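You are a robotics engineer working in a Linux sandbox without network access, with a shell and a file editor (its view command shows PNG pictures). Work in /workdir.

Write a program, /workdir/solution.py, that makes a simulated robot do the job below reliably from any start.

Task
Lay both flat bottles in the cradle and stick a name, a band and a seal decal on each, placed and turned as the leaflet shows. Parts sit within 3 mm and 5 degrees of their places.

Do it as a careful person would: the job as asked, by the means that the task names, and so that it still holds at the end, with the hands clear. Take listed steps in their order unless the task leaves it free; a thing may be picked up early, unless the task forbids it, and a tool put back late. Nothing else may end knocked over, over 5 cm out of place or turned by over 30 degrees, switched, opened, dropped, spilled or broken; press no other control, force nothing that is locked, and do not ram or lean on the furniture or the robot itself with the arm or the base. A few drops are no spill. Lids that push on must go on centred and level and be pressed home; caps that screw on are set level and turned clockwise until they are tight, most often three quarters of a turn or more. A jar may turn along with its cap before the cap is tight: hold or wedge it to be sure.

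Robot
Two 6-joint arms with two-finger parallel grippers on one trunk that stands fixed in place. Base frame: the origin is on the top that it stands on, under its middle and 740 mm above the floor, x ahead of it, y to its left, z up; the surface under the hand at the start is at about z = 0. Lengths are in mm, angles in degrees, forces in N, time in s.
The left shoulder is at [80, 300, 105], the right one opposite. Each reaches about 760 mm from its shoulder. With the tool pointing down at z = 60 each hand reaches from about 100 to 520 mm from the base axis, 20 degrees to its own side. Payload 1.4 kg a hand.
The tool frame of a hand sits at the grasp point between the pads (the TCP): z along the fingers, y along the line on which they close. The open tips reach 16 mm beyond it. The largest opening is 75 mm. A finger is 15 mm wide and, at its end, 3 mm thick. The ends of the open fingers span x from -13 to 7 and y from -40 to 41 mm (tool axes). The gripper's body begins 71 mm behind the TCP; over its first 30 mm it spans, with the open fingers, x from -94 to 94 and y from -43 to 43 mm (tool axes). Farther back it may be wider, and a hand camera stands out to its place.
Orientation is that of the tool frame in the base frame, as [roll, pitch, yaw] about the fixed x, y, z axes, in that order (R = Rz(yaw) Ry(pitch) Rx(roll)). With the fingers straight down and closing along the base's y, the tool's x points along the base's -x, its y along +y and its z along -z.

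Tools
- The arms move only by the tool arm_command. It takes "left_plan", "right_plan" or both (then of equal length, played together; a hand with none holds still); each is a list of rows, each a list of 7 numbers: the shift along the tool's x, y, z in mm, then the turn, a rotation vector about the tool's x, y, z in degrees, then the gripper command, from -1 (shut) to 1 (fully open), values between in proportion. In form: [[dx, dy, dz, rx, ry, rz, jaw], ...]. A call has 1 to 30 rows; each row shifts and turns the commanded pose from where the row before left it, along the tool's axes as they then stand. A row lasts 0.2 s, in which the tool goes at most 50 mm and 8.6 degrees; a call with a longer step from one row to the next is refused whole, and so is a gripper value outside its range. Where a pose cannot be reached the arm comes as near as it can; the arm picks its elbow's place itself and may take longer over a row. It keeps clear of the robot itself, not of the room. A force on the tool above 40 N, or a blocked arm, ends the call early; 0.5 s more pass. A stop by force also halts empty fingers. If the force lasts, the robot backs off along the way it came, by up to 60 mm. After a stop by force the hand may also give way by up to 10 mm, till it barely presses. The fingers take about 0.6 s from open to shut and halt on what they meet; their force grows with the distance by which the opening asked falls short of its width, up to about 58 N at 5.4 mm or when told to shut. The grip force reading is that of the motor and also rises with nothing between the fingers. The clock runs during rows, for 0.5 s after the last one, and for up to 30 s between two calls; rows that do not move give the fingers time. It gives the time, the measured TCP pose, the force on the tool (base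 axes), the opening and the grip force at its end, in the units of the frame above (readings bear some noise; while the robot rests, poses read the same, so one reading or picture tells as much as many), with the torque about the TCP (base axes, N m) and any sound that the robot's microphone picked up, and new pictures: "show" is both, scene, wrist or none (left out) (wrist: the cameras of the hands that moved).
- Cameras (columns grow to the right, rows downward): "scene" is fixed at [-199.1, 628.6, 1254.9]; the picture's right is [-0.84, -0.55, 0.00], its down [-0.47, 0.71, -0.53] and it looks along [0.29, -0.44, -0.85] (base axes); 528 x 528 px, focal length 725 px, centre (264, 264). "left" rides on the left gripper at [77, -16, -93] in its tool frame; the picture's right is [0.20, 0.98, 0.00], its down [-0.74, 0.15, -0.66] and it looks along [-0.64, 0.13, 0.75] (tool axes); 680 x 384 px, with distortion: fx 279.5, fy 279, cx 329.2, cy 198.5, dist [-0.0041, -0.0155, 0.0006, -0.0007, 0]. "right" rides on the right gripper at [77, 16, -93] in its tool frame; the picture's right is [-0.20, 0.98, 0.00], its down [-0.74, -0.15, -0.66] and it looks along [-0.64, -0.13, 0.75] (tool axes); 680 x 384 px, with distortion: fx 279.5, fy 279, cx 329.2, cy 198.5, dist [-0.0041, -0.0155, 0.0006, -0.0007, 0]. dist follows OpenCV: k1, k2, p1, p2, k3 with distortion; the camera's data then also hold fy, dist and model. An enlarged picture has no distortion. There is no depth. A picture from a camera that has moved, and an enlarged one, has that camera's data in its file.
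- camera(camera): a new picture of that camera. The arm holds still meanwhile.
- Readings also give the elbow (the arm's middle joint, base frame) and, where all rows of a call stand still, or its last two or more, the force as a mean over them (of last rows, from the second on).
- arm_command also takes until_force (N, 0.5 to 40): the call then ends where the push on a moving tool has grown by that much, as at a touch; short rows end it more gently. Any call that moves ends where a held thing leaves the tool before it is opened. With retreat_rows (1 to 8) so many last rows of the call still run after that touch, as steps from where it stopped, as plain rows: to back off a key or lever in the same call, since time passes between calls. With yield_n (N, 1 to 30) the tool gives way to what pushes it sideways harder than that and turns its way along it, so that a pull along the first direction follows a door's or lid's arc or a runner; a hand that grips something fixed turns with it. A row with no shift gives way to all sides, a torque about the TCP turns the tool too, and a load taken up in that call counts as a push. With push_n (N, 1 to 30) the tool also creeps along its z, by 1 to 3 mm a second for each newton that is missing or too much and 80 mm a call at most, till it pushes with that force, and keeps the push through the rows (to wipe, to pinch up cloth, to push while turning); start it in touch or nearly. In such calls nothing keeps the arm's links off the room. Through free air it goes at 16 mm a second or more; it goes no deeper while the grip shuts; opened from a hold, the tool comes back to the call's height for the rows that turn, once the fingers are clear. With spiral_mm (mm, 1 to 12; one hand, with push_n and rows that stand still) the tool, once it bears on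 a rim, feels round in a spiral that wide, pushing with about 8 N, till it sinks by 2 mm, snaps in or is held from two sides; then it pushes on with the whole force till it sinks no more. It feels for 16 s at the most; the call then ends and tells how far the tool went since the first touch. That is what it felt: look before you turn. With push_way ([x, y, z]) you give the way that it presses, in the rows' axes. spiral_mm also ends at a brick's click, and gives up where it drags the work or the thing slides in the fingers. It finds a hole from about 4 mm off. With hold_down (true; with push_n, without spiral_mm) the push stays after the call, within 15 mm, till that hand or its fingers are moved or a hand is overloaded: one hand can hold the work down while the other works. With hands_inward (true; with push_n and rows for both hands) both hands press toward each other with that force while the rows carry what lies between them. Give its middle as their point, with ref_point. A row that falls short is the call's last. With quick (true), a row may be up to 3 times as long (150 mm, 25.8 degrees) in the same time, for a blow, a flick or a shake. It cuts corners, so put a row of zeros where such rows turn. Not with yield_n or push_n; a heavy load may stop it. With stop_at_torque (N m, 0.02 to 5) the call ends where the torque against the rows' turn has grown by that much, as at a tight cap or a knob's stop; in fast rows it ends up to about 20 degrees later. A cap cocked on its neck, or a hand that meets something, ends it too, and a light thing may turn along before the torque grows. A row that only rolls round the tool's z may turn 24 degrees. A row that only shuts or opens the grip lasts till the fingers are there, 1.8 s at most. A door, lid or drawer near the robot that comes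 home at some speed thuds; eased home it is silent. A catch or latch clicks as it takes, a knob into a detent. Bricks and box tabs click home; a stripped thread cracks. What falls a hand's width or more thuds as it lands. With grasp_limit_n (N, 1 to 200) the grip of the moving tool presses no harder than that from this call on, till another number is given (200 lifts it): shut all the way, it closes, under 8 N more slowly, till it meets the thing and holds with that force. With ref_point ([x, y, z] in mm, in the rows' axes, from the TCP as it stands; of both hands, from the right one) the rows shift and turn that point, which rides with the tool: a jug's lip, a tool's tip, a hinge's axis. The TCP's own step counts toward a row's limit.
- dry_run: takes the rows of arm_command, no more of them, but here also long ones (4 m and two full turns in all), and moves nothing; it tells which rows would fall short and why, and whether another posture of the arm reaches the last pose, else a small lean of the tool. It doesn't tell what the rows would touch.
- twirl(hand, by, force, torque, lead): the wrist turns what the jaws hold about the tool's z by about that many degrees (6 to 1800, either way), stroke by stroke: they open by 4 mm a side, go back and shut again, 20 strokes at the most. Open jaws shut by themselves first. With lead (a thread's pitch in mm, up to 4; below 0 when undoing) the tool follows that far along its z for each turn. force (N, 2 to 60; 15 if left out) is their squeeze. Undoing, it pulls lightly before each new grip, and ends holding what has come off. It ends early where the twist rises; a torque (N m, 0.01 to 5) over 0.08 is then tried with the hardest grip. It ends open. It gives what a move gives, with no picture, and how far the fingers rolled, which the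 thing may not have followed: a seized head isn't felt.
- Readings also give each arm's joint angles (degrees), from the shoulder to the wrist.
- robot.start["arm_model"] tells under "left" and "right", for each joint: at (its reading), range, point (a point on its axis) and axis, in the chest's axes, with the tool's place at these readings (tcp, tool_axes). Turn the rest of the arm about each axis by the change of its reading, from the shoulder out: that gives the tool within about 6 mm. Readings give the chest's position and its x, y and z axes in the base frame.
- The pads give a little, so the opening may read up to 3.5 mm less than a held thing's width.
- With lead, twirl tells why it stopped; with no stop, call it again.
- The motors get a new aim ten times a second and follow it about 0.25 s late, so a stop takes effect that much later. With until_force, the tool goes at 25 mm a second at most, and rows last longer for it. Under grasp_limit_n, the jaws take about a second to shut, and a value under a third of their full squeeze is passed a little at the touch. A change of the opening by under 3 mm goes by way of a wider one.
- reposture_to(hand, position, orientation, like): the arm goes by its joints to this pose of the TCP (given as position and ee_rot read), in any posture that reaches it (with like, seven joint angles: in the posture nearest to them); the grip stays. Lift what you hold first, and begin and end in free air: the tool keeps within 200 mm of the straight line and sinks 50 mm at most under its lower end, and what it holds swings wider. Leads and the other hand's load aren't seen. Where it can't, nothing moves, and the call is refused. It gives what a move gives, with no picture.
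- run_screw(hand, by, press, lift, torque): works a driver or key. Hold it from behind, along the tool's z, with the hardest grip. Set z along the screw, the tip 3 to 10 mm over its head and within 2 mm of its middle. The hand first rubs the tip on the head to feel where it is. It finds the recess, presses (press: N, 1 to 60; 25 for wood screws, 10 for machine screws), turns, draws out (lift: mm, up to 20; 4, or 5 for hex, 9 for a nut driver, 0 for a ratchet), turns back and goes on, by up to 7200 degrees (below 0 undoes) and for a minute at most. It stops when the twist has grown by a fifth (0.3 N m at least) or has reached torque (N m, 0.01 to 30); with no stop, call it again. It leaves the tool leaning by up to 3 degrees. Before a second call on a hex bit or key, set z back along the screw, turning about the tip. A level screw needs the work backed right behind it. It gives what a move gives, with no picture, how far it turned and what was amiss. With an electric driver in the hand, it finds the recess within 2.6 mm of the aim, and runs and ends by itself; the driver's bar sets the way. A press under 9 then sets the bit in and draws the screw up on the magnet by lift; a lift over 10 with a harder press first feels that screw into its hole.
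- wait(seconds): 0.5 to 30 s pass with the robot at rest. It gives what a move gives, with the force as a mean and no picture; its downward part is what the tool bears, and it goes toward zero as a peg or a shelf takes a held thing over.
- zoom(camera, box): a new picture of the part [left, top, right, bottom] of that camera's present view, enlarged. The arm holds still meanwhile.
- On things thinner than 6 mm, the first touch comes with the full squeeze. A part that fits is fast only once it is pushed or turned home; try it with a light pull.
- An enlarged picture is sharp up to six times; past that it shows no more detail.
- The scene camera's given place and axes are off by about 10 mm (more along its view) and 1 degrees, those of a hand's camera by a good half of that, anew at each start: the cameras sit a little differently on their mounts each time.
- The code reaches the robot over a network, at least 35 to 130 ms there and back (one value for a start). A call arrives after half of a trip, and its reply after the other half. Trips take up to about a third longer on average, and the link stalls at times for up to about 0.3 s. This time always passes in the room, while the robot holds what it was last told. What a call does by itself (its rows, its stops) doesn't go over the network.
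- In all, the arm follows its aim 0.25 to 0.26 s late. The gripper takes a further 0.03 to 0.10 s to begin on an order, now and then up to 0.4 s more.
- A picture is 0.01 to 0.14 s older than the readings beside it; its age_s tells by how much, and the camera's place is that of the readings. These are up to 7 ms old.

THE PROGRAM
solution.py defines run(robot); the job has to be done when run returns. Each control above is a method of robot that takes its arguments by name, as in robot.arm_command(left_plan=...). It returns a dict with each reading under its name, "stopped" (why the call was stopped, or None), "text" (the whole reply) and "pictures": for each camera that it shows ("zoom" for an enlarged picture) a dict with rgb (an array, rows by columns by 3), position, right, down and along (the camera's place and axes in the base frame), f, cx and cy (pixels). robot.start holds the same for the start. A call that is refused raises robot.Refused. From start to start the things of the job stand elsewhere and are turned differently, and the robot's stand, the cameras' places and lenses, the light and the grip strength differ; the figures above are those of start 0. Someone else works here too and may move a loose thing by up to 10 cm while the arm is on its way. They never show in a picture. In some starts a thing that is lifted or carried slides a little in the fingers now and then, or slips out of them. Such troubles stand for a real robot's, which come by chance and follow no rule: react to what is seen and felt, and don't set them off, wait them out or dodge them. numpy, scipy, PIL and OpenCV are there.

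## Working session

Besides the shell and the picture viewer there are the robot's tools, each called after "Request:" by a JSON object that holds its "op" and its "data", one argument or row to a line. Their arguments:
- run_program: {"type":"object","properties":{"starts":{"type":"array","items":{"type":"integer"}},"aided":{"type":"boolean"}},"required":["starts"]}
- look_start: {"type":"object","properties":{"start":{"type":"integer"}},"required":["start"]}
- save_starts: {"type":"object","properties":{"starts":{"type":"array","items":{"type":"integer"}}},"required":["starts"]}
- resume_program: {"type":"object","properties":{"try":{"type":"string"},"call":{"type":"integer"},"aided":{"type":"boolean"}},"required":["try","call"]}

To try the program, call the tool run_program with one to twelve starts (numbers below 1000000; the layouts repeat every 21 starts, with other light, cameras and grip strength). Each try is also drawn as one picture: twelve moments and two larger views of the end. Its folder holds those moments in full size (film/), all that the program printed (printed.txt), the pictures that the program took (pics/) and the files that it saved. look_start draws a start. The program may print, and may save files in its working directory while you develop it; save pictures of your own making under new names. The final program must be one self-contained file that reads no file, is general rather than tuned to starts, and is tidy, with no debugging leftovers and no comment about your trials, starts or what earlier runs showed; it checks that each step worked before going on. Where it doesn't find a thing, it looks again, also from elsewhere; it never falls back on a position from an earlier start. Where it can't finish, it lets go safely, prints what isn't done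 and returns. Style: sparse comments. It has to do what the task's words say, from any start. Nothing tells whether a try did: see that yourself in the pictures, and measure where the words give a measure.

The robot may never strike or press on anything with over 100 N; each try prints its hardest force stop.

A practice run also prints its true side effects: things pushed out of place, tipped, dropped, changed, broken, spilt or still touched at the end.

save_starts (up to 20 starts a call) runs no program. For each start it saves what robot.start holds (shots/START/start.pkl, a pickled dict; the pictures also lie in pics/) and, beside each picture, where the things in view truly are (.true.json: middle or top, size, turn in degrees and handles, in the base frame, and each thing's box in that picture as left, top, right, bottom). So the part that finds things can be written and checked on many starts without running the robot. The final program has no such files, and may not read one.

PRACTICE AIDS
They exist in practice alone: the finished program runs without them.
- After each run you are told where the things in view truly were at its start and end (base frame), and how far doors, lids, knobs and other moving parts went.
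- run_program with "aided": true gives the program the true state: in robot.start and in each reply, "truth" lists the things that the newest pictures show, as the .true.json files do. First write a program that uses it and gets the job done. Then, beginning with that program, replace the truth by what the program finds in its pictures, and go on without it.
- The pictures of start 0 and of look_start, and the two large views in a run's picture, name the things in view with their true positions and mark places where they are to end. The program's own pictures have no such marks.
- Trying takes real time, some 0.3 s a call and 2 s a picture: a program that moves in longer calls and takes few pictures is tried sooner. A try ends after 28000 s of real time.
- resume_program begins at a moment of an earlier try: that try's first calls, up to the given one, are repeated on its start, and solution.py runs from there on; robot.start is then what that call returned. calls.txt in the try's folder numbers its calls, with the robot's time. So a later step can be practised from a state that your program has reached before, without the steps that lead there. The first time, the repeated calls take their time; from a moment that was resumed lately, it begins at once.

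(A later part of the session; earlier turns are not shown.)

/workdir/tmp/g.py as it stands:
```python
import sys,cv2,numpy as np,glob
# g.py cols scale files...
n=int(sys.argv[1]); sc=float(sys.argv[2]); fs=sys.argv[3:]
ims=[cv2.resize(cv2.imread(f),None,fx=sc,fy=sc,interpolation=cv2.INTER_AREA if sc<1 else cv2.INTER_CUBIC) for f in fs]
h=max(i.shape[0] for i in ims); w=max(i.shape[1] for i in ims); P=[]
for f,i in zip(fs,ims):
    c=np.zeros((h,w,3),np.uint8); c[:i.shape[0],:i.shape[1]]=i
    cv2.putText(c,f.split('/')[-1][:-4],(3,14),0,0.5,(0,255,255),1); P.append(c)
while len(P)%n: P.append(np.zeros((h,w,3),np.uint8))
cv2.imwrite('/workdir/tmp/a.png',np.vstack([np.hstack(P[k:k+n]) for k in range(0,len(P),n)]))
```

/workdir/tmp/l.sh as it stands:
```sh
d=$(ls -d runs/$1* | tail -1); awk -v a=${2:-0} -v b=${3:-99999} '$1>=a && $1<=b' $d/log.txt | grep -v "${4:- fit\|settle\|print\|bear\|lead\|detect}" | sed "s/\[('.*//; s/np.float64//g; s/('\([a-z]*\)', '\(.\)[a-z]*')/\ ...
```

```bash
cd /workdir; grep -h "let go" runs/061_start*/log.txt | cut -c1-190; sh tmp/l.sh 061_start11 549 556 xxx; sh tmp/l.sh 061_start11 170 208 " fit\|settle"; ls runs/061_start11/ov | awk '$1>"540" && $1<"565"' | tr '\n' ' '; sed -n '550,554p' runs/061_start11/calls.txt | cut -c1-600
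```

```text
368 let go [-5.43 12.34] 6.5 21 10 [-10.13  10.15] [[-12.1, 8.9], [-14.9, 5.5], [-16.9, 1.5], [-24.0, 1.1]]
549 let go [-5.79 10.77] 8.5 26 10 [-10.03   8.32] [[-11.8, 6.1], [-13.4, 4.0], [-14.6, 1.7], [-24.0, 1.3]]
608 let go [-3.51  6.07] 8.3 34 9 [-7.2   3.49] [[-8.1, 2.2], [-8.1, 2.1], [-8.2, 2.0], [-18.7, 1.4]]
685 let go [-4.94  6.52] 7.0 34 9 [-8.39  3.62] [[-9.1, 2.8], [-9.1, 2.8], [-9.1, 2.8], [-18.7, 2.8]]
760 let go [-3.94  4.46] 6.9 33 9 [-7.38  1.57] [[-7.5, 1.6], [-7.5, 1.6], [-7.5, 1.6], [-16.7, 1.6]]
841 let go [-3.51  5.61] 7.8 44 9 [-6.96  2.71] [[-7.0, 2.7], [-7.0, 2.7], [-7.0, 2.7], [-16.7, 2.7]]
516 let go [-6.47 13.36] 6.2 20 10 [-11.12  11.19] [[-12.2, 9.2], [-15.1, 5.6], [-17.1, 1.5], [-24.0, 1.1]]
581 let go [-4.14 12.4 ] 6.9 22 12 [-9.64 10.4 ] [[-11.1, 9.6], [-14.6, 5.8], [-17.1, 1.4], [-24.0, 1.0]]
766 let go [-4.9   6.78] 7.4 30 9 [-8.35  3.88] [[-8.8, 2.2], [-8.8, 2.1], [-8.9, 2.1], [-18.7, 1.6]]
937 let go [-4.41 10.54] 3.3 16 9 [-8.64  9.  ] [[-9.0, 8.9], [-12.0, 5.5], [-14.0, 1.3], [-18.7, 1.0]]
1956 let go [-5.34  5.73] 5.5 27 9 [-8.79  2.83] [[-8.8, 2.6], [-8.8, 2.3], [-8.8, 2.0], [-16.7, 1.6]]
244 let go [-7.76 12.32] 5.5 18 9 [-11.66  10.07] [[-13.4, 8.8], [-15.7, 5.4], [-17.3, 1.6], [-24.0, 1.3]]
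318 let go [-5.26 11.93] 7.0 22 11 [-10.03   9.71] [[-11.9, 8.5], [-14.6, 5.3], [-16.5, 1.5], [-24.0, 1.1]]
387 let go [-5.59  5.36] 7.7 36 9 [-9.04  2.47] [[-9.0, 2.5], [-9.0, 2.5], [-9.0, 2.5], [-18.7, 2.5]]
461 let go [-5.27  6.85] 6.9 29 9 [-8.95  4.27] [[-9.0, 3.3], [-9.4, 2.6], [-9.8, 1.9], [-18.7, 1.4]]
551 let go [-2.37  4.19] 8.8 41 9 [-5.82  1.3 ] [[-6.2, 1.3], [-6.2, 1.3], [-6.2, 1.3], [-16.7, 1.3]]
653 let go [-3.14  4.47] 9.0 42 9 [-6.59  1.58] [[-6.6, 1.6], [-6.6, 1.6], [-6.6, 1.6], [-16.7, 1.6]]
334 let go [-5.81 12.45] 6.3 20 10 [-10.47  10.28] [[-12.2, 9.2], [-15.1, 5.6], [-17.1, 1.5], [-24.0, 1.1]]
420 let go [-7.4  12.84] 5.3 17 9 [-11.3   10.59] [[-13.4, 8.9], [-15.8, 5.4], [-17.4, 1.6], [-24.0, 1.3]]
490 let go [-4.78  7.22] 6.8 28 9 [-8.46  4.63] [[-9.0, 3.5], [-9.5, 2.7], [-9.9, 1.9], [-18.7, 1.4]]
540 let go [-0.46  7.53] 10.1 46 12 [-6.54  7.  ] [[-6.5, 4.1], [-8.0, 2.8], [-10.0, 1.2], [-18.7, 0.5]]
617 let go [-4.46  6.2 ] 5.1 26 9 [-8.14  3.62] [[-8.3, 3.6], [-8.9, 2.8], [-9.4, 1.9], [-16.7, 1.4]]
692 let go [-2.2   7.38] 6.1 49 9 [-6.54  6.22] [[-6.5, 5.4], [-6.9, 4.9], [-7.4, 4.5], [-16.7, 3.7]]
549 fit {bottle-r: [76, 112]} 0.7
549 measure r name-r 0.91 [0.64 0.27 0.09] 0.9 true ([6.0, 0.0], 0, 69.0, 2) 
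549 let go [-5.79 10.77] 8.5 26 10 [-10.03 8.32] [[-11.8, 6.1], [-13.4, 4.0], [-14.6, 1.7], [-24.0, 1.3]]
553 fit {bottle-r: [79, 122]} 0.6
553 measure r name-r 0.36 [-3.51 0.16 -0.2 ] 2.1 true ([12.0, -1.0], 0, 62.0, 3) 
170 effort right inf [ 184.64 -183.09 -9.61]
170 nudge right [ 26. -65.] 23.852818766242564 -3.0296438306574274 [ 193.16 -169.56] 0.08584993537376294
179 lead [12.7 16.2 0.4 -0.3 0.1 5.2] [ 0.3 -0.8 0.2 -0.4 -0.2 0.8] [0.4, 0.1, -0.2]
180 lead [-0.3 12.7 1.4 0.7 -0.2 5. ] [ 0.5 0.4 -0.4 -0.6 -0.9 0.3] [-0.9, -1.3, -0.6]
181 lead [ 1.7 13.9 2.4 1.4 1.3 5.7] [ 0.3 0.2 -0.2 1.5 -1.7 -0.8] [1.0, -3.5, -0.4]
182 lead [-4.7 7.2 0.4 1.3 1.2 0.6] [ 1.3 0.6 0.1 2.2 -2.6 -0.3] [0.6, -3.3, -1.1]
183 lead [-6.6 5. 0.3 1.4 1.4 -0.1] [ 1.3 0.6 0.7 3.2 -3.5 -0.1] [0.8, -8.1, 1.2]
184 lead [-6. 4.8 0.4 1.3 1.3 -0.1] [ 1.3 0.6 1.2 4.2 -4.4 0.1] [2.5, -8.5, 1.4]
185 lead [-5.9 4.5 0.2 1.2 1.2 -0.1] [ 1.3 0.5 1.7 5.1 -5.2 0.2] [3.1, -11.2, 2.4]
187 conveyed [ 201.1 -176.1 -0.14] 
190 effort right inf [ 186.15 -182.61 -9.16]
190 nudge right [ 26. -65.] 23.35739884961599 -3.481345820986917 [ 194.56 -169.02] 0.5330387019351537
197 lead [12.1 15.6 -0.1 0. 0.1 5. ] [ 0.1 -0.5 0.4 -0.4 -0.3 0.4] [1.0, 0.5, 0.7]
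198 lead [-0.7 12.8 3.5 1.1 0.2 4.4] [ 0.6 0.7 -0.6 0.2 -1.2 0.2] [-2.1, -2.6, 0.2]
199 lead [ 7.6 21.3 5.6 3.7 -0. 5.7] [ 1.1 0.7 -0.3 1.2 -4.6 -0.4] [-1.6, -5.8, -0.2]
200 lead [-8.4 3.9 -1.1 0.1 1.6 0.7] [ 1.3 0.4 0.2 2.4 -4.2 -0. ] [-0.9, -8.7, 0.3]
201 lead [-7.9 3.8 -1. 0.3 1.6 0.1] [ 1.8 -0. 0.9 3.5 -4.1 0.5] [0.2, -11.7, 2.6]
202 lead [-7.8 4.1 -0.9 0.9 1.5 -0.1] [ 1.8 -0.2 1.7 4.4 -4.5 0.7] [2.8, -12.9, 2.1]
203 lead [-7.5 4.1 -0.9 1.1 1.6 0.3] [ 1.8 0.1 2.2 5.5 -5.1 0.4] [3.4, -14.5, 5.6]
205 conveyed [ 205.46 -175.38 -0.13] 
208 effort right inf [ 188.84 -181.99 -8.28]
208 nudge right [ 26. -65.] 25.321222566699035 -1.4576614609583203 [ 197.04 -168.27] 1.4123476874018306
544.jpg 544match.jpg 546.jpg 549.jpg 549match.jpg 553.jpg 553match.jpg 557.jpg 558.jpg 558match.jpg 560.jpg 561.jpg 561match.jpg 563.jpg 564.jpg 550 982.3 s arm_command
551 987.1 s arm_command
552 989.9 s arm_command
553 989.9 s zoom
554 997.9 s arm_command
```

```bash
cd /workdir; sh tmp/l.sh 061_start8 130 960 | grep -v "now\|seat err\|dab\|let go\|true None"
```

```text
138 CHECKPOINT bottles 138 t 223.3
140 effort left 74.27982097711745 [279.28 192.75 11.33]
140 better place 23.580115976702828 Hold(hand='left', end=1, tilt=55) (array([290. , 242.75]), -12.0)
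165 conveyed [283.11 238.72 -13.92] 
169 effort left 26.50156772071219 [283.64 239.97 -13.02]
169 better place -3.4984322792878118 None False
171 effort right inf [ 164.56 -209.81 1.57]
171 nudge right [ 26. -65.] 27 -2.907868446674989 [ 173.42 -179.21] 20.963493155425464
189 conveyed [ 168.62 -181.07 21.58] 
194 effort right inf [ 165.22 -199.87 7.05]
194 nudge right [ 7. -65.] 27 5.594936657371065 [ 172.67 -168.81] 18.96739919970343
209 conveyed [ 173.5 -174.55 19.03] 
212 effort right inf [ 164.95 -173.22 14.01]
212 nudge right [ 7. -65.] 29 17.753310494090826 [ 167.59 -157.44] 19.971973240870373
227 conveyed [ 176.39 -149.94 18.66] 
230 effort right inf [ 165.27 -153.04 20.72]
230 better place 77.23278545411671 Hold(hand='right', end=-1, tilt=65) (array([ 290. , -203.04]), 24.000000000000004)
258 conveyed [ 284.81 -203.93 24.96] 
262 effort right 71.9387738499836 [ 285.05 -203.35 25.29]
262 better place 41.938773849983605 None False
263 CHECKPOINT feeders 263 t 471.0
268 name-l 8.66 Pinch(hand='left', flip=0, skew=0, pick=60, lay=65)
289 stand [-4.74 12.39] 13.096910278294096
292 lookout 53.56619997902817
304 measure r name-l 0.96 [ 1.41 1.61 -0.17] -0.3 true ([7.0, 1.0], 0, 69.0, 0) 
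310 measure r name-l 0.96 [2.43 1.01 0.16] -0.1 true ([8.0, 1.0], 0, 69.0, 0) 
315 measure r name-l 0.96 [0.82 1.57 0.36] -0.2 true ([6.0, 1.0], 0, 69.0, 0) 
322 measure r name-l 0.96 [1.18 1.41 0.12] -0.3 true ([7.0, 2.0], 0, 69.0, 0) 
329 measure r name-l 0.96 [1.53 1.32 0.16] -0.3 true ([8.0, 1.0], 0, 69.0, 0) 
334 measure r name-l 0.96 [0.93 0.75 0.13] -0.2 true ([6.0, 1.0], 0, 69.0, 0) 
338 measure r name-l 0.96 [ 0.81 0.77 -0.19] -0.2 true ([1.0, 0.0], 0, 60.0, 0) 
342 measure l name-l 0.97 [0.76 0.67 0.01] 1.0 true ([1.0, 0.0], 0, 60.0, 0) 
362 CHECKPOINT nameleft 362 t 659.2
367 name-r 5.657429737520374 Pinch(hand='right', flip=1, skew=0, pick=55, lay=60)
382 stand [-5.17 12.32] 13.05405277846639
385 lookout 51.880414330843976
396 measure l name-r 0.89 [1.88 0.31 0.02] -0.1 true ([7.0, 0.0], 0, 69.0, 1) 
406 measure l name-r 0.89 [ 2.03 -0.2 -0.5 ] 0.9 true ([7.0, 0.0], 0, 69.0, 1) 
412 measure l name-r 0.9 [1.91 0.45 0.16] -0.2 true ([7.0, 0.0], 0, 69.0, 0) 
420 measure l name-r 0.89 [ 0.71 0.01 -0.07] 0.2 true ([6.0, 0.0], 0, 69.0, 0) 
424 measure l name-r 0.93 [ 0.88 0.04 -0.06] -0.1 true ([1.0, 0.0], 0, 60.0, 0) 
429 measure l name-r 0.96 [ 0.79 -0.12 -0.04] 1.0 true ([1.0, 0.0], 0, 60.0, 0) 
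449 CHECKPOINT nameright 449 t 826.9
454 band-l 5.27732267546571 Pinch(hand='left', flip=1, skew=0, pick=50, lay=55)
469 stand [-2.66 6.54] 6.7152870317968665
472 lookout 28.492352607146707
484 measure r band-l 0.89 [ 2.29 -0.37 0.13] 0.6 true ([5.0, 0.0], 0, 66.0, 0) 
490 measure r band-l 0.9 [-0.28 -0.44 -0.18] 0.9 true ([3.0, -1.0], 0, 66.0, 0) 
494 measure r band-l 0.24 [0. 0. 0.] 0.0 true ([5.0, 25.0], 73, 63.0, 6) 
498 measure l band-l 0.18 [0. 0. 0.] 0.0 true ([5.0, 25.0], 73, 63.0, 6) 
501 measure l band-l 0.18 [0. 0. 0.] 0.0 true ([5.0, 25.0], 73, 63.0, 6) 
504 measure l band-l 0.17 [0. 0. 0.] 0.0 true ([5.0, 25.0], 73, 63.0, 6) 
505 CHECKPOINT bandleft 505 t 918.7
510 band-r 41.17606635256493 Pinch(hand='right', flip=1, skew=0, pick=50, lay=85)
527 stand [-2.28 7.59] 7.277802560195918
530 lookout 169.1089933658369
540 measure r band-r 0.81 [-0.22 -0.13 0.03] 3.3 true ([7.0, 0.0], 0, 69.0, 14) 
544 measure r band-r 0.93 [ 0.2 0.23 -0.02] 0.2 true ([0.0, 0.0], 0, 61.0, 1) 
547 measure r band-r 0.94 [-0.02 -0.17 0.23] 1.0 true ([0.0, 0.0], 0, 61.0, 1) 
567 CHECKPOINT bandright 567 t 1033.7
572 seal-l 13.85911962261241 Pinch(hand='left', flip=1, skew=0, pick=50, lay=55)
592 stand [-3.66 5.1 ] 6.252624639517273
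595 lookout 29.485616225167654
607 measure r seal-l 0.97 [ 1.33 -2.54 -0.26] 0.3 true ([4.0, -2.0], 0, 65.0, 0) 
617 measure r seal-l 0.97 [-0.5 -0.13 0.54] -0.2 true ([2.0, -3.0], 1, 65.0, 1) 
621 measure r seal-l 0.97 [-0.54 0.1 0.57] 0.2 true ([0.0, -3.0], 1, 60.0, 0) 
625 measure r seal-l 0.94 [-0.35 -0.32 0.8 ] 1.0 true ([0.0, -3.0], 1, 60.0, 0) 
645 CHECKPOINT sealleft 645 t 1168.0
650 seal-r 25.16 Pinch(hand='right', flip=0, skew=30, pick=50, lay=75)
669 stand [-3.14 5.6 ] 6.307554808824329
673 lookout 244.172839506453
685 measure r seal-r 0.83 [ 1.49 0.65 -0.59] 1.1 true ([6.0, 1.0], 0, 66.0, 0) 
692 measure r seal-r 0.82 [-0.59 0.26 0.02] 1.1 true ([4.0, 1.0], 0, 66.0, 0) 
696 measure r seal-r 0.88 [ 2.65 -0.29 -2.69] 1.3 true ([3.0, 1.0], -3, 61.0, 6) 
699 measure r seal-r 0.95 [ 2.46 -0.18 -2.18] 1.0 true ([3.0, 1.0], -3, 61.0, 6) 
719 CHECKPOINT sealright 719 t 1291.9
721 astray feeder-l 0.9611973662924426
742 conveyed [292.2 205.35 11.36] 
746 astray feeder-l 0.3644427477902352
768 conveyed [285.06 196.92 11.37] 
772 astray feeder-l 0.11421293677362493
774 astray feeder-r 2.405290012268979
798 stopped: 2 (row 2: the arm would meet the robot's body; short by 5.0 mm and 0.0 degrees) right joints allow a turn abou
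799 conveyed [ 195.87 -200.65 11.96] 
814 measure r name-l 0.58 [ 1.04 0.71 -0.08] 1.0 true ([1.0, 0.0], 0, 60.0, 0) 
817 measure r name-l 0.62 [ 1.24 0.92 -0.04] 1.0 true ([1.0, 0.0], 0, 60.0, 0) 
820 measure r band-l 0.19 [0. 0. 0.] 0.0 true ([4.0, 25.0], 74, 63.0, 6) 
823 measure r band-l 0.13 [0. 0. 0.] 0.0 true ([4.0, 25.0], 74, 63.0, 6) 
826 measure r band-l 0.22 [0. 0. 0.] 0.0 true ([4.0, 25.0], 74, 63.0, 6) 
829 measure r seal-l 0.93 [-0.48 -3.22 0.88] 1.0 true ([0.0, -3.0], 1, 60.0, 0) 
834 measure r name-r 0.92 [ 0.58 -0.08 0. ] 1.0 true ([1.0, 0.0], 0, 60.0, 0) 
837 measure r band-r 0.89 [ 0.04 -0.65 0.07] 1.0 true ([0.0, 0.0], 0, 60.0, 0) 
840 measure r seal-r 0.96 [ 2.48 0.19 -2.45] 1.0 true ([3.0, 1.0], -3, 60.0, 0) 
```

```bash
cd /workdir; ls runs/061_start8/pics | sed -n '1,3p'; python tmp/g.py 2 1 runs/061_start11/ov/{549,553}.jpg runs/061_start8/ov/{490,494,617,829}.jpg
```

```text
000_left.json
000_left.png
000_right.json
```

View /workdir/tmp/a.png

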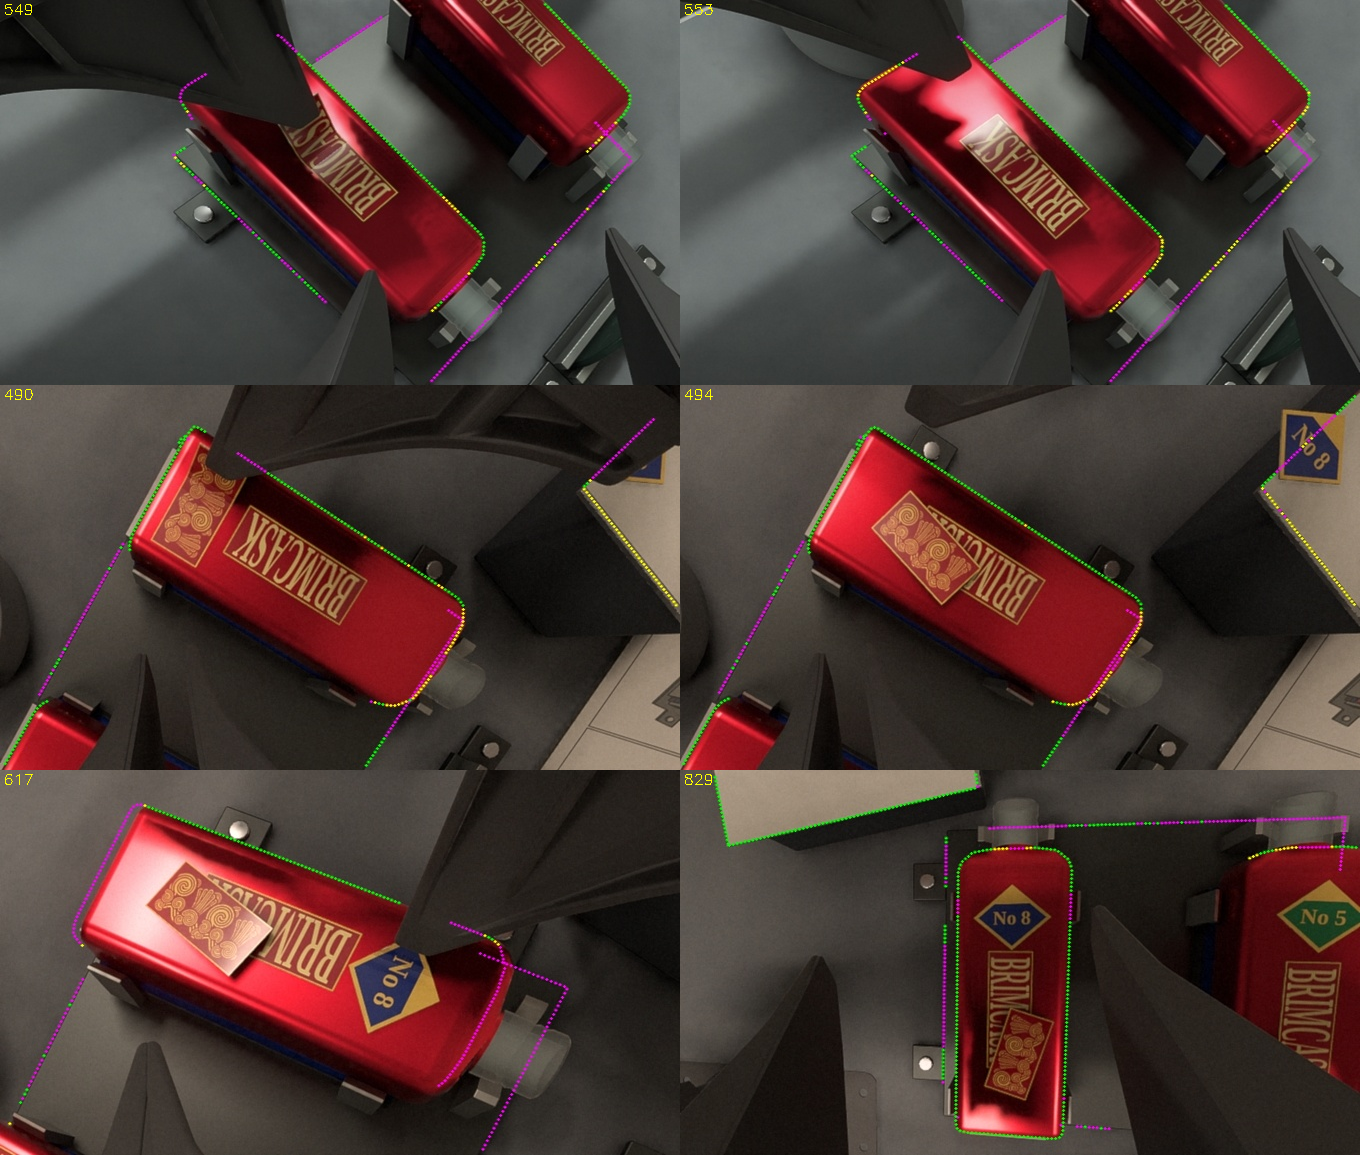

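```bash
cd /workdir; ls; ls dev tmp; wc -l dev/*.py; cat go.sh mk.sh; cat tmp/common.py; cat tmp/exp0.py
```

```text
dev
go.sh
mk.sh
old
pics
runs
shots
solution.py
start0
tmp
dev:
arm0.py
belief.py
bottles.py
cam.py
decals.py
devtools.py
edge.py
eyes.py
feeders.py
kin.py
layouts.py
load.py
move.py
plan.py
prints.py
rig1.py
room.py
scout.py
things.py

tmp:
008_start11_fit.pkl
a.png
b.png
b1.py
b2.py
b3.py
bottles.pkl
bs.py
bs2.py
common.py
crop.py
d1.py
d2.py
d3.py
d4.py
d5.py
d6.py
ed.py
exp.py
exp0.py
exp_pinch.py
f1.py
flip.py
fr.py
fr2.py
fr3.py
fr4.py
fr5.py
g.py
geo.py
geo2.py
grid.py
k.py
km.py
l.sh
lf.py
m0.png
m1.png
m2.png
m3.png
mont.py
o1.txt
o2.txt
okbad.pkl
ov.py
p1.py
p2.py
p3.py
p4.py
p5.py
p6.py
pj.py
pr.py
pr2.py
pr3.py
s.sh
s1.py
s2.py
sd.py
sd2.py
t1.py
t1.txt
t2.py
t2.txt
t3.py
t4.py
t5.py
up.py
vp.py
vpf.py
whole.py
    90 dev/arm0.py
   207 dev/belief.py
   119 dev/bottles.py
    46 dev/cam.py
   306 dev/decals.py
   111 dev/devtools.py
   100 dev/edge.py
   139 dev/eyes.py
   229 dev/feeders.py
   109 dev/kin.py
    19 dev/layouts.py
     6 dev/load.py
   185 dev/move.py
   245 dev/plan.py
    72 dev/prints.py
   246 dev/rig1.py
   129 dev/room.py
   123 dev/scout.py
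   118 dev/things.py
  2599 total
cd /workdir; sed 's/^def run(/def run0(/' tmp/exp0.py | cat tmp/common.py - > tmp/exp.py
cat >> tmp/exp.py <<'F'
def run(robot):
    import traceback
    try: run0(robot)
    except Exception as e:
        print('EXC',repr(e)[:200],[(f.name,f.lineno) for f in traceback.extract_tb(e.__traceback__)][-4:])
F
sh mk.sh; python -c "import solution"
cd /workdir; for f in kin room cam edge things prints belief move eyes plan scout bottles feeders decals $EXTRA devtools; do cat dev/$f.py; done > solution.py; cat tmp/exp.py >> solution.py; python -m pyflakes solution.py 2>/dev/null | head
class Dev(Labeller):
    def spy(self,tag,decal,h):
        v=self.shoot(h,apply(self.tool(h),[TIP+(i,j,k) for i in (-30,30) for j in (-25,25) for k in (-15,30)]))
        t=[x for x in truth(self,decal[0])]; p=self.tool(h)[:3,3]; t=min(t,key=lambda x:np.linalg.norm(np.array(x[1])-p)) if t else None
        keep('spy_'+tag,v.rgb); note('spy',tag,t and (np.array(t[1]).astype(int).tolist(),t[2],t[3]),'gap',self.opening(h),'tip',apply(self.tool(h),TIP).round(1),'F',self.reply[h+'_ft_force'])
def resume(robot,path):
    J=restore(Dev,robot,path)
    for h in SIDE:
        if h not in J.holding: J.cmd[h]=J.q(h); J.resync(h)
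    return J
def release(J,decal,P,press,gap=6):
    h,kind=P.hand,decal[0]; F=fold_frame(J.on_bottle(decal),kind)
    if press: J.bear(h,press); J.spy('pressed',decal,h)
    J.grip(h,gap); J.spy('open',decal,h); del J.holding[h]
    T=J.tool(h); z=apply(inv(F)@T,TIP)[2]
    T=shifted(T,*(F[:3,:3]@(-DECALS[kind].flap-4,0,max(0,6-z))))
    J.glide(h,[T],2); J.spy('off',decal,h)
    J.glide(h,[shifted(T,z=25)],5); J.update(J.shoot(h)); J.spy('end',decal,h); J.measure(h,decal,J.on_bottle(decal))
def attach(robot,path):
    J=restore(Dev,robot,path)
    for h in SIDE: J.cmd[h]=J.q(h); J.gap[h]=J.opening(h) if J.opening(h)>1 else 0
    J.adrift=set(); return J
def tr(J,decal,h):
    r=J.robot.zoom(camera=h,box=[250,150,420,246]); t=truth(J,decal[0]); p=J.tool(h)[:3,3]
    t=min(t,key=lambda x:np.linalg.norm(np.array(x[1])-p)) if t else None
    return t and (np.array(t[1]).astype(int).tolist(),t[2],t[3])
def creep(J,decal,h,d,n,tag=''):
    F=fold_frame(J.on_bottle(decal),decal[0])
    for k in range(n):
        T=shifted(forward(h,J.cmd[h]),*(F[:3,:3]@np.array(d,float))); q=inverse(h,T); J.send(h,[(q+J.cmd[h])/2,q,q,q])
        lag=F[:3,:3].T@tip_error(forward(h,J.q(h)),forward(h,J.cmd[h]))[:3]
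        note('creep',tag,'tip',apply(inv(F)@J.tool(h),TIP).round(1),'lag',lag.round(1),(J.cmd[h]-J.q(h)).round(1),'F',(F[:3,:3].T@J.reply[h+'_ft_force']).round(1),tr(J,decal,h))
def run(robot):
    J=Labeller(Counter(robot))
    print(work(J))
    for h in SIDE: J.park(h)
```

```bash
cd /workdir; cat dev/kin.py dev/room.py dev/cam.py
```

```text
import copy
import itertools
import math
from collections import namedtuple

import cv2
import numpy as np
from scipy.optimize import least_squares
from scipy.spatial.transform import Rotation

SIDE = {"left": 1, "right": -1}
OTHER = {"left": "right", "right": "left"}
LIMITS = np.array([[-148, 148], [-88, 118], [2, 175], [-88, 88], [2, 178], [-118, 118]], float)
WRIST_TO_TCP = np.array([44.0, 0.0, 166.3])


def rot(axis, deg):
    c, s = math.cos(math.radians(deg)), math.sin(math.radians(deg))
    if axis == "x":
        return np.array([[1, 0, 0], [0, c, -s], [0, s, c]])
    if axis == "y":
        return np.array([[c, 0, s], [0, 1, 0], [-s, 0, c]])
    return np.array([[c, -s, 0], [s, c, 0], [0, 0, 1]])


def pose(R=None, p=(0, 0, 0)):
    T = np.eye(4)
    if R is not None:
        T[:3, :3] = R
    T[:3, 3] = p
    return T


def flat_pose(x, y, yaw, z=0.0):
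    return pose(rot("z", yaw), (x, y, z))


def inv(T):
    return pose(T[:3, :3].T, -T[:3, :3].T @ T[:3, 3])


def apply(T, pts):
    return np.asarray(pts, float) @ T[:3, :3].T + T[:3, 3]


def twist(v):
    """Pose from a shift (mm) and a rotation vector (degrees)."""
    return pose(cv2.Rodrigues(np.radians(np.asarray(v[3:6], float)))[0], v[:3])


def untwist(T):
    return np.r_[T[:3, 3], np.degrees(Rotation.from_matrix(T[:3, :3]).as_rotvec())]


def yaw_of(T):
    return math.degrees(math.atan2(T[1, 0], T[0, 0]))


def wrap(deg):
    return (deg + 180.0) % 360.0 - 180.0


def between(A, B, share):
    """A place part of the way from one place on the table to another."""
    return flat_pose(*(A + (B - A) * share)[:2, 3], yaw_of(A) + share * wrap(yaw_of(B) - yaw_of(A)))


def apart(A, B):
    return float(np.linalg.norm((A - B)[:2, 3])), abs(wrap(yaw_of(A) - yaw_of(B)))


def link_frames(hand, q):
    """Frames after each joint, and the tool frame."""
    s = SIDE[hand]
    T1 = pose(rot("z", -s * q[0]), (60, 300 * s, 105))
    T2 = T1 @ pose(rot("y", q[1]), (20, 0, 0))
    T3 = T2 @ pose(rot("y", q[2]), (0, 0, 264))
    T4 = T3 @ pose(rot("y", q[3]), (-60, 0, 245))
    T5 = T4 @ pose(rot("x", s * (90 - q[4])), (0, 0, 74))
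    T6 = T5 @ pose(rot("z", -s * q[5]))
    return [T1, T2, T3, T4, T5, T6, T6 @ pose(None, WRIST_TO_TCP)]


def forward(hand, q):
    return link_frames(hand, q)[-1]


def inverse(hand, T):
    """Joint angles with the elbow up, or None where the wrist is out of reach."""
    s = SIDE[hand]
    w = T[:3, 3] - T[:3, :3] @ WRIST_TO_TCP - (60, 300 * s, 105)
    az = math.degrees(math.atan2(w[1], w[0]))
    M = rot("z", -az) @ T[:3, :3]
    side = math.degrees(math.asin(np.clip(-M[1, 2], -1, 1)))
    pitch = math.degrees(math.atan2(M[0, 2], M[2, 2]))
    pitch = (pitch + 30) % 360 - 30
    roll = math.degrees(math.atan2(M[1, 0], M[1, 1]))
    r = math.hypot(w[0], w[1]) - 20 - 74 * math.sin(math.radians(pitch))
    z = w[2] - 74 * math.cos(math.radians(pitch))
    a, b, d = 264.0, math.hypot(60, 245), math.hypot(r, z)
    if not abs(a - b) + 1 < d < a + b - 1:
        return None
    q2 = math.degrees(math.atan2(r, z) - math.acos((a * a + d * d - b * b) / (2 * a * d)))
    q3 = math.degrees(math.acos((d * d - a * a - b * b) / (2 * a * b)) + math.atan2(60, 245))
    return np.array([-s * az, q2, q3, pitch - q2 - q3, 90 - s * side, -s * roll])


def joint_room(q):
    return -99.0 if q is None else float(min((q - LIMITS[:, 0]).min(), (LIMITS[:, 1] - q).min()))


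# ---------------------------------------------------------------- clearance and paths

LINK_BALLS = [  # frame index, centre, radius
    (0, (0, 0, -65), 45), (0, (12, 0, -5), 50),
    (1, (0, 0, 55), 38), (1, (0, 0, 100), 34), (1, (0, 0, 145), 34), (1, (0, 0, 190), 36), (1, (0, 0, 230), 42),
    (2, (0, 0, 0), 48), (2, (-45, 0, 45), 42), (2, (-60, 0, 95), 30), (2, (-60, 0, 140), 28),
    (2, (-60, 0, 185), 30), (3, (0, 0, 0), 42), (3, (-35, 0, 40), 26), (3, (-58, 0, 74), 34),
    (3, (-82, 0, 74), 33), (5, (0, 0, 0), 34), (5, (0, 0, 32), 31), (5, (0, 0, 60), 31),
]
BODY_BALLS = [((x, y, -80), 15) for x in (-78, -52, -27, -3) for y in (-30, 0, 30)] + [
    ((-78, 0, -103), 16), ((5, 0, -120), 9), ((30, -6, -114), 9), ((55, -12, -108), 11), ((82, -17, -100), 19)]
BLADE_BALLS = [((1, 1.5, 11), 6), ((-1, 2, 1), 8), ((-3, 3, -11), 10), ((-3, 5, -26), 10), ((-18, 5, -26), 10),
               ((-3, 8, -43), 11), ((-28, 8, -43), 13), ((-3, 10, -60), 12), ((-28, 10, -60), 13),
               ((-52, 10, -58), 13), ((-75, 10, -64), 11)]
MAST = np.array([(0, 0, 10, 52), (0, 0, 55, 42)] + [(-0.36 * (z - 70), 0, z, 27) for z in range(90, 560, 30)], float)
N_LINK = len(LINK_BALLS)
N_TIP = 10  # the last balls are the ends of the two fingers
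_link_frame = np.array([b[0] for b in LINK_BALLS])
_link_point = np.array([b[1] for b in LINK_BALLS], float)


def hand_balls(hand, gap):
    blades = [(c[0], s * (c[1] + gap / 2), c[2], r) for c, r in BLADE_BALLS[::-1] for s in (1, -1)]
    return np.array([(c[0], c[1] * SIDE[hand], c[2], r) for c, r in BODY_BALLS] + blades, float)


def arm_balls(hand, q, tool):
    F = np.array(link_frames(hand, q))
    G = F[_link_frame]
    links = np.einsum("nij,nj->ni", G[:, :3, :3], _link_point) + G[:, :3, 3]
    return np.c_[np.r_[links, apply(F[-1], tool[:, :3])], np.r_[[b[2] for b in LINK_BALLS], tool[:, 3]]]


def ball_gaps(a, b):
    d = np.sqrt(((a[:, None, :3] - b[None, :, :3]) ** 2).sum(2))
    return (d - a[:, 3:] - b[:, 3]).min(1)


class Space:
    """Free space of one arm among boxes (pose, half sizes), the mast, the table and the other arm."""

    def __init__(self, hand, boxes, other, tool, base=np.eye(4), bias=np.zeros(6)):
        self.hand, self.tool, self.base, self.bias = hand, tool, base, bias
        self.into = np.array([inv(T) for T, _ in boxes])
        self.half = np.array([h for _, h in boxes], float)
        self.fixed = np.r_[MAST, other]

    def distance(self, p):
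        out = np.abs(p @ self.into[:, :3, :3].transpose(0, 2, 1) + self.into[:, None, :3, 3]) - self.half[:, None]
        d = np.linalg.norm(np.maximum(out, 0), axis=2) + np.minimum(out.max(2), 0)
        return np.minimum(d.min(0), p[:, 2])

    def room_gaps(self, q):
        b = arm_balls(self.hand, q + self.bias, self.tool)[2:]
        return self.distance(apply(self.base, b[:, :3])) - b[:, 3]

    def robot_gaps(self, q):
        b = arm_balls(self.hand, q, self.tool)
        gaps = ball_gaps(b[2:], self.fixed)
        gaps[11:] = np.minimum(gaps[11:], ball_gaps(b[13:], b[:7]))
        gaps[N_LINK - 2:] = np.minimum(gaps[N_LINK - 2:], ball_gaps(b[N_LINK:], b[7:11]))
        return gaps

    def clearance(self, q, tips=True):
        if joint_room(q) < 1.5:
            return -99.0
        room = self.room_gaps(q)
        return float(min(room.min() if tips else room[:-N_TIP].min(), self.robot_gaps(q).min() - 4))

    def line_free(self, a, b, need):
        n = int(np.abs((b - a) * (1, 1, 1, 0.7, 0.5, 0.4)).max() / 1.6) + 1
        order = sorted(range(1, n + 1), key=lambda k: -(k & -k))
        return all(self.clearance(a + (b - a) * k / n) >= need(a + (b - a) * k / n) for k in order)

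    def path(self, start, goal, margin=18.0):
        """Joint path by two growing trees; the margin is relaxed close to tight ends."""
        ends = [(q, min(self.clearance(q), margin) - 1.5) for q in (start, goal)]

        def need(q):
            return min([margin] + [c + 0.8 * max(np.abs(q - e).max() - 3, 0) for e, c in ends])

        if self.line_free(start, goal, need):
            return [start, goal]
        rng = np.random.default_rng(1)
        low = np.maximum(np.minimum(start, goal) - (35, 45, 35, 50, 40, 50), LIMITS[:, 0] + 4)
        high = np.minimum(np.maximum(start, goal) + (35, 15, 25, 25, 40, 50), LIMITS[:, 1] - 4)
        trees = [([start], [-1]), ([goal], [-1])]

        def grow(tree, target, reach):
            nodes, parents = tree
            i = int(np.argmin(np.linalg.norm(np.array(nodes) - target, axis=1)))
            step = target - nodes[i]
            new = nodes[i] + step * min(1.0, reach / (np.linalg.norm(step) + 1e-9))
            if not self.line_free(nodes[i], new, need):
                return False
            nodes.append(new)
            parents.append(i)
            return True

        def chain(tree):
            i, out = len(tree[0]) - 1, []
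            while i >= 0:
                out.append(tree[0][i])
                i = tree[1][i]
            return out

        for k in range(900):
            a, b = trees[k % 2], trees[1 - k % 2]
            if grow(a, rng.uniform(low, high), rng.choice((12, 30, 60))) and grow(b, a[0][-1], 1e3):
                way = chain(trees[0])[::-1] + chain(trees[1])[1:]
                break
        else:
            return None
        for _ in range(25):
            if len(way) < 3:
                break
            i, j = sorted(rng.choice(len(way) - 1, 2, replace=False))
            a, b = (way[n] + (way[n + 1] - way[n]) * rng.choice((0, rng.random(), 1)) for n in (i, j))
            if self.line_free(a, b, need):
                way = way[:i + 1] + [a, b] + way[j + 1:]
                way = [q for n, q in enumerate(way) if n == 0 or np.abs(q - way[n - 1]).max() > 1e-6]
        return way


def box(T, low, high):
    low, high = np.array(low, float), np.array(high, float)
    return T @ pose(None, (low + high) / 2), (high - low) / 2


# ---------------------------------------------------------------- pictures

class View:
    """A picture with its lens; `told` is the camera's pose as the robot reports it."""

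    def __init__(self, pic, stance=None):
        self.rgb = np.asarray(pic["rgb"])
        self.f = np.array([pic["f"], pic.get("fy", pic["f"])], float)
        self.c = np.array([pic["cx"], pic["cy"]], float) - 0.5
        self.dist = np.array(pic["dist"], float) if pic.get("dist") is not None else np.zeros(5)
        u, _, vt = np.linalg.svd(np.c_[pic["right"], pic["down"], pic["along"]])
        self.told = pose(u @ vt, pic["position"])
        self.size = np.array(self.rgb.shape[1::-1])
        self.stance, self.maps = stance, {}
        self.mask, self.screens, self.balls = np.zeros(self.rgb.shape[:2], np.float32), [], MAST

    def pixel(self, P):
        """Pixels of points given in the camera's frame."""
        xy = P[..., :2] / np.maximum(P[..., 2:], 1e-3)
        if self.dist.any():
            k1, k2, p1, p2, k3 = self.dist
            x, y = xy[..., 0], xy[..., 1]
            r2 = np.minimum(x * x + y * y, 2.6)
            k = 1 + r2 * (k1 + r2 * (k2 + r2 * k3))
            xy = np.stack([x * k + 2 * p1 * x * y + p2 * (r2 + 2 * x * x),
                           y * k + p1 * (r2 + 2 * y * y) + 2 * p2 * x * y], -1)
        return xy * self.f + self.c

    def rays(self, uv):
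        K = np.array([[self.f[0], 0, self.c[0]], [0, self.f[1], self.c[1]], [0, 0, 1]])
        xy = cv2.undistortPoints(np.asarray(uv, float).reshape(-1, 1, 2), K, self.dist).reshape(-1, 2)
        return np.c_[xy, np.ones(len(xy))]

    def inside(self, uv, edge=1):
        return ((uv >= edge) & (uv <= self.size - 1 - edge)).all(-1)


def sample(img, uv):
    uv = np.asarray(uv, np.float32)
    flat = uv.reshape(-1, 2)
    pad = 1000 - len(flat) % 1000
    grid = np.pad(flat, ((0, pad), (0, 0))).reshape(-1, 1000, 2)
    out = cv2.remap(img, grid, None, cv2.INTER_LINEAR, borderMode=cv2.BORDER_REPLICATE)
    return out.reshape(-1, *img.shape[2:])[:len(flat)].reshape(*uv.shape[:-1], *img.shape[2:])
```

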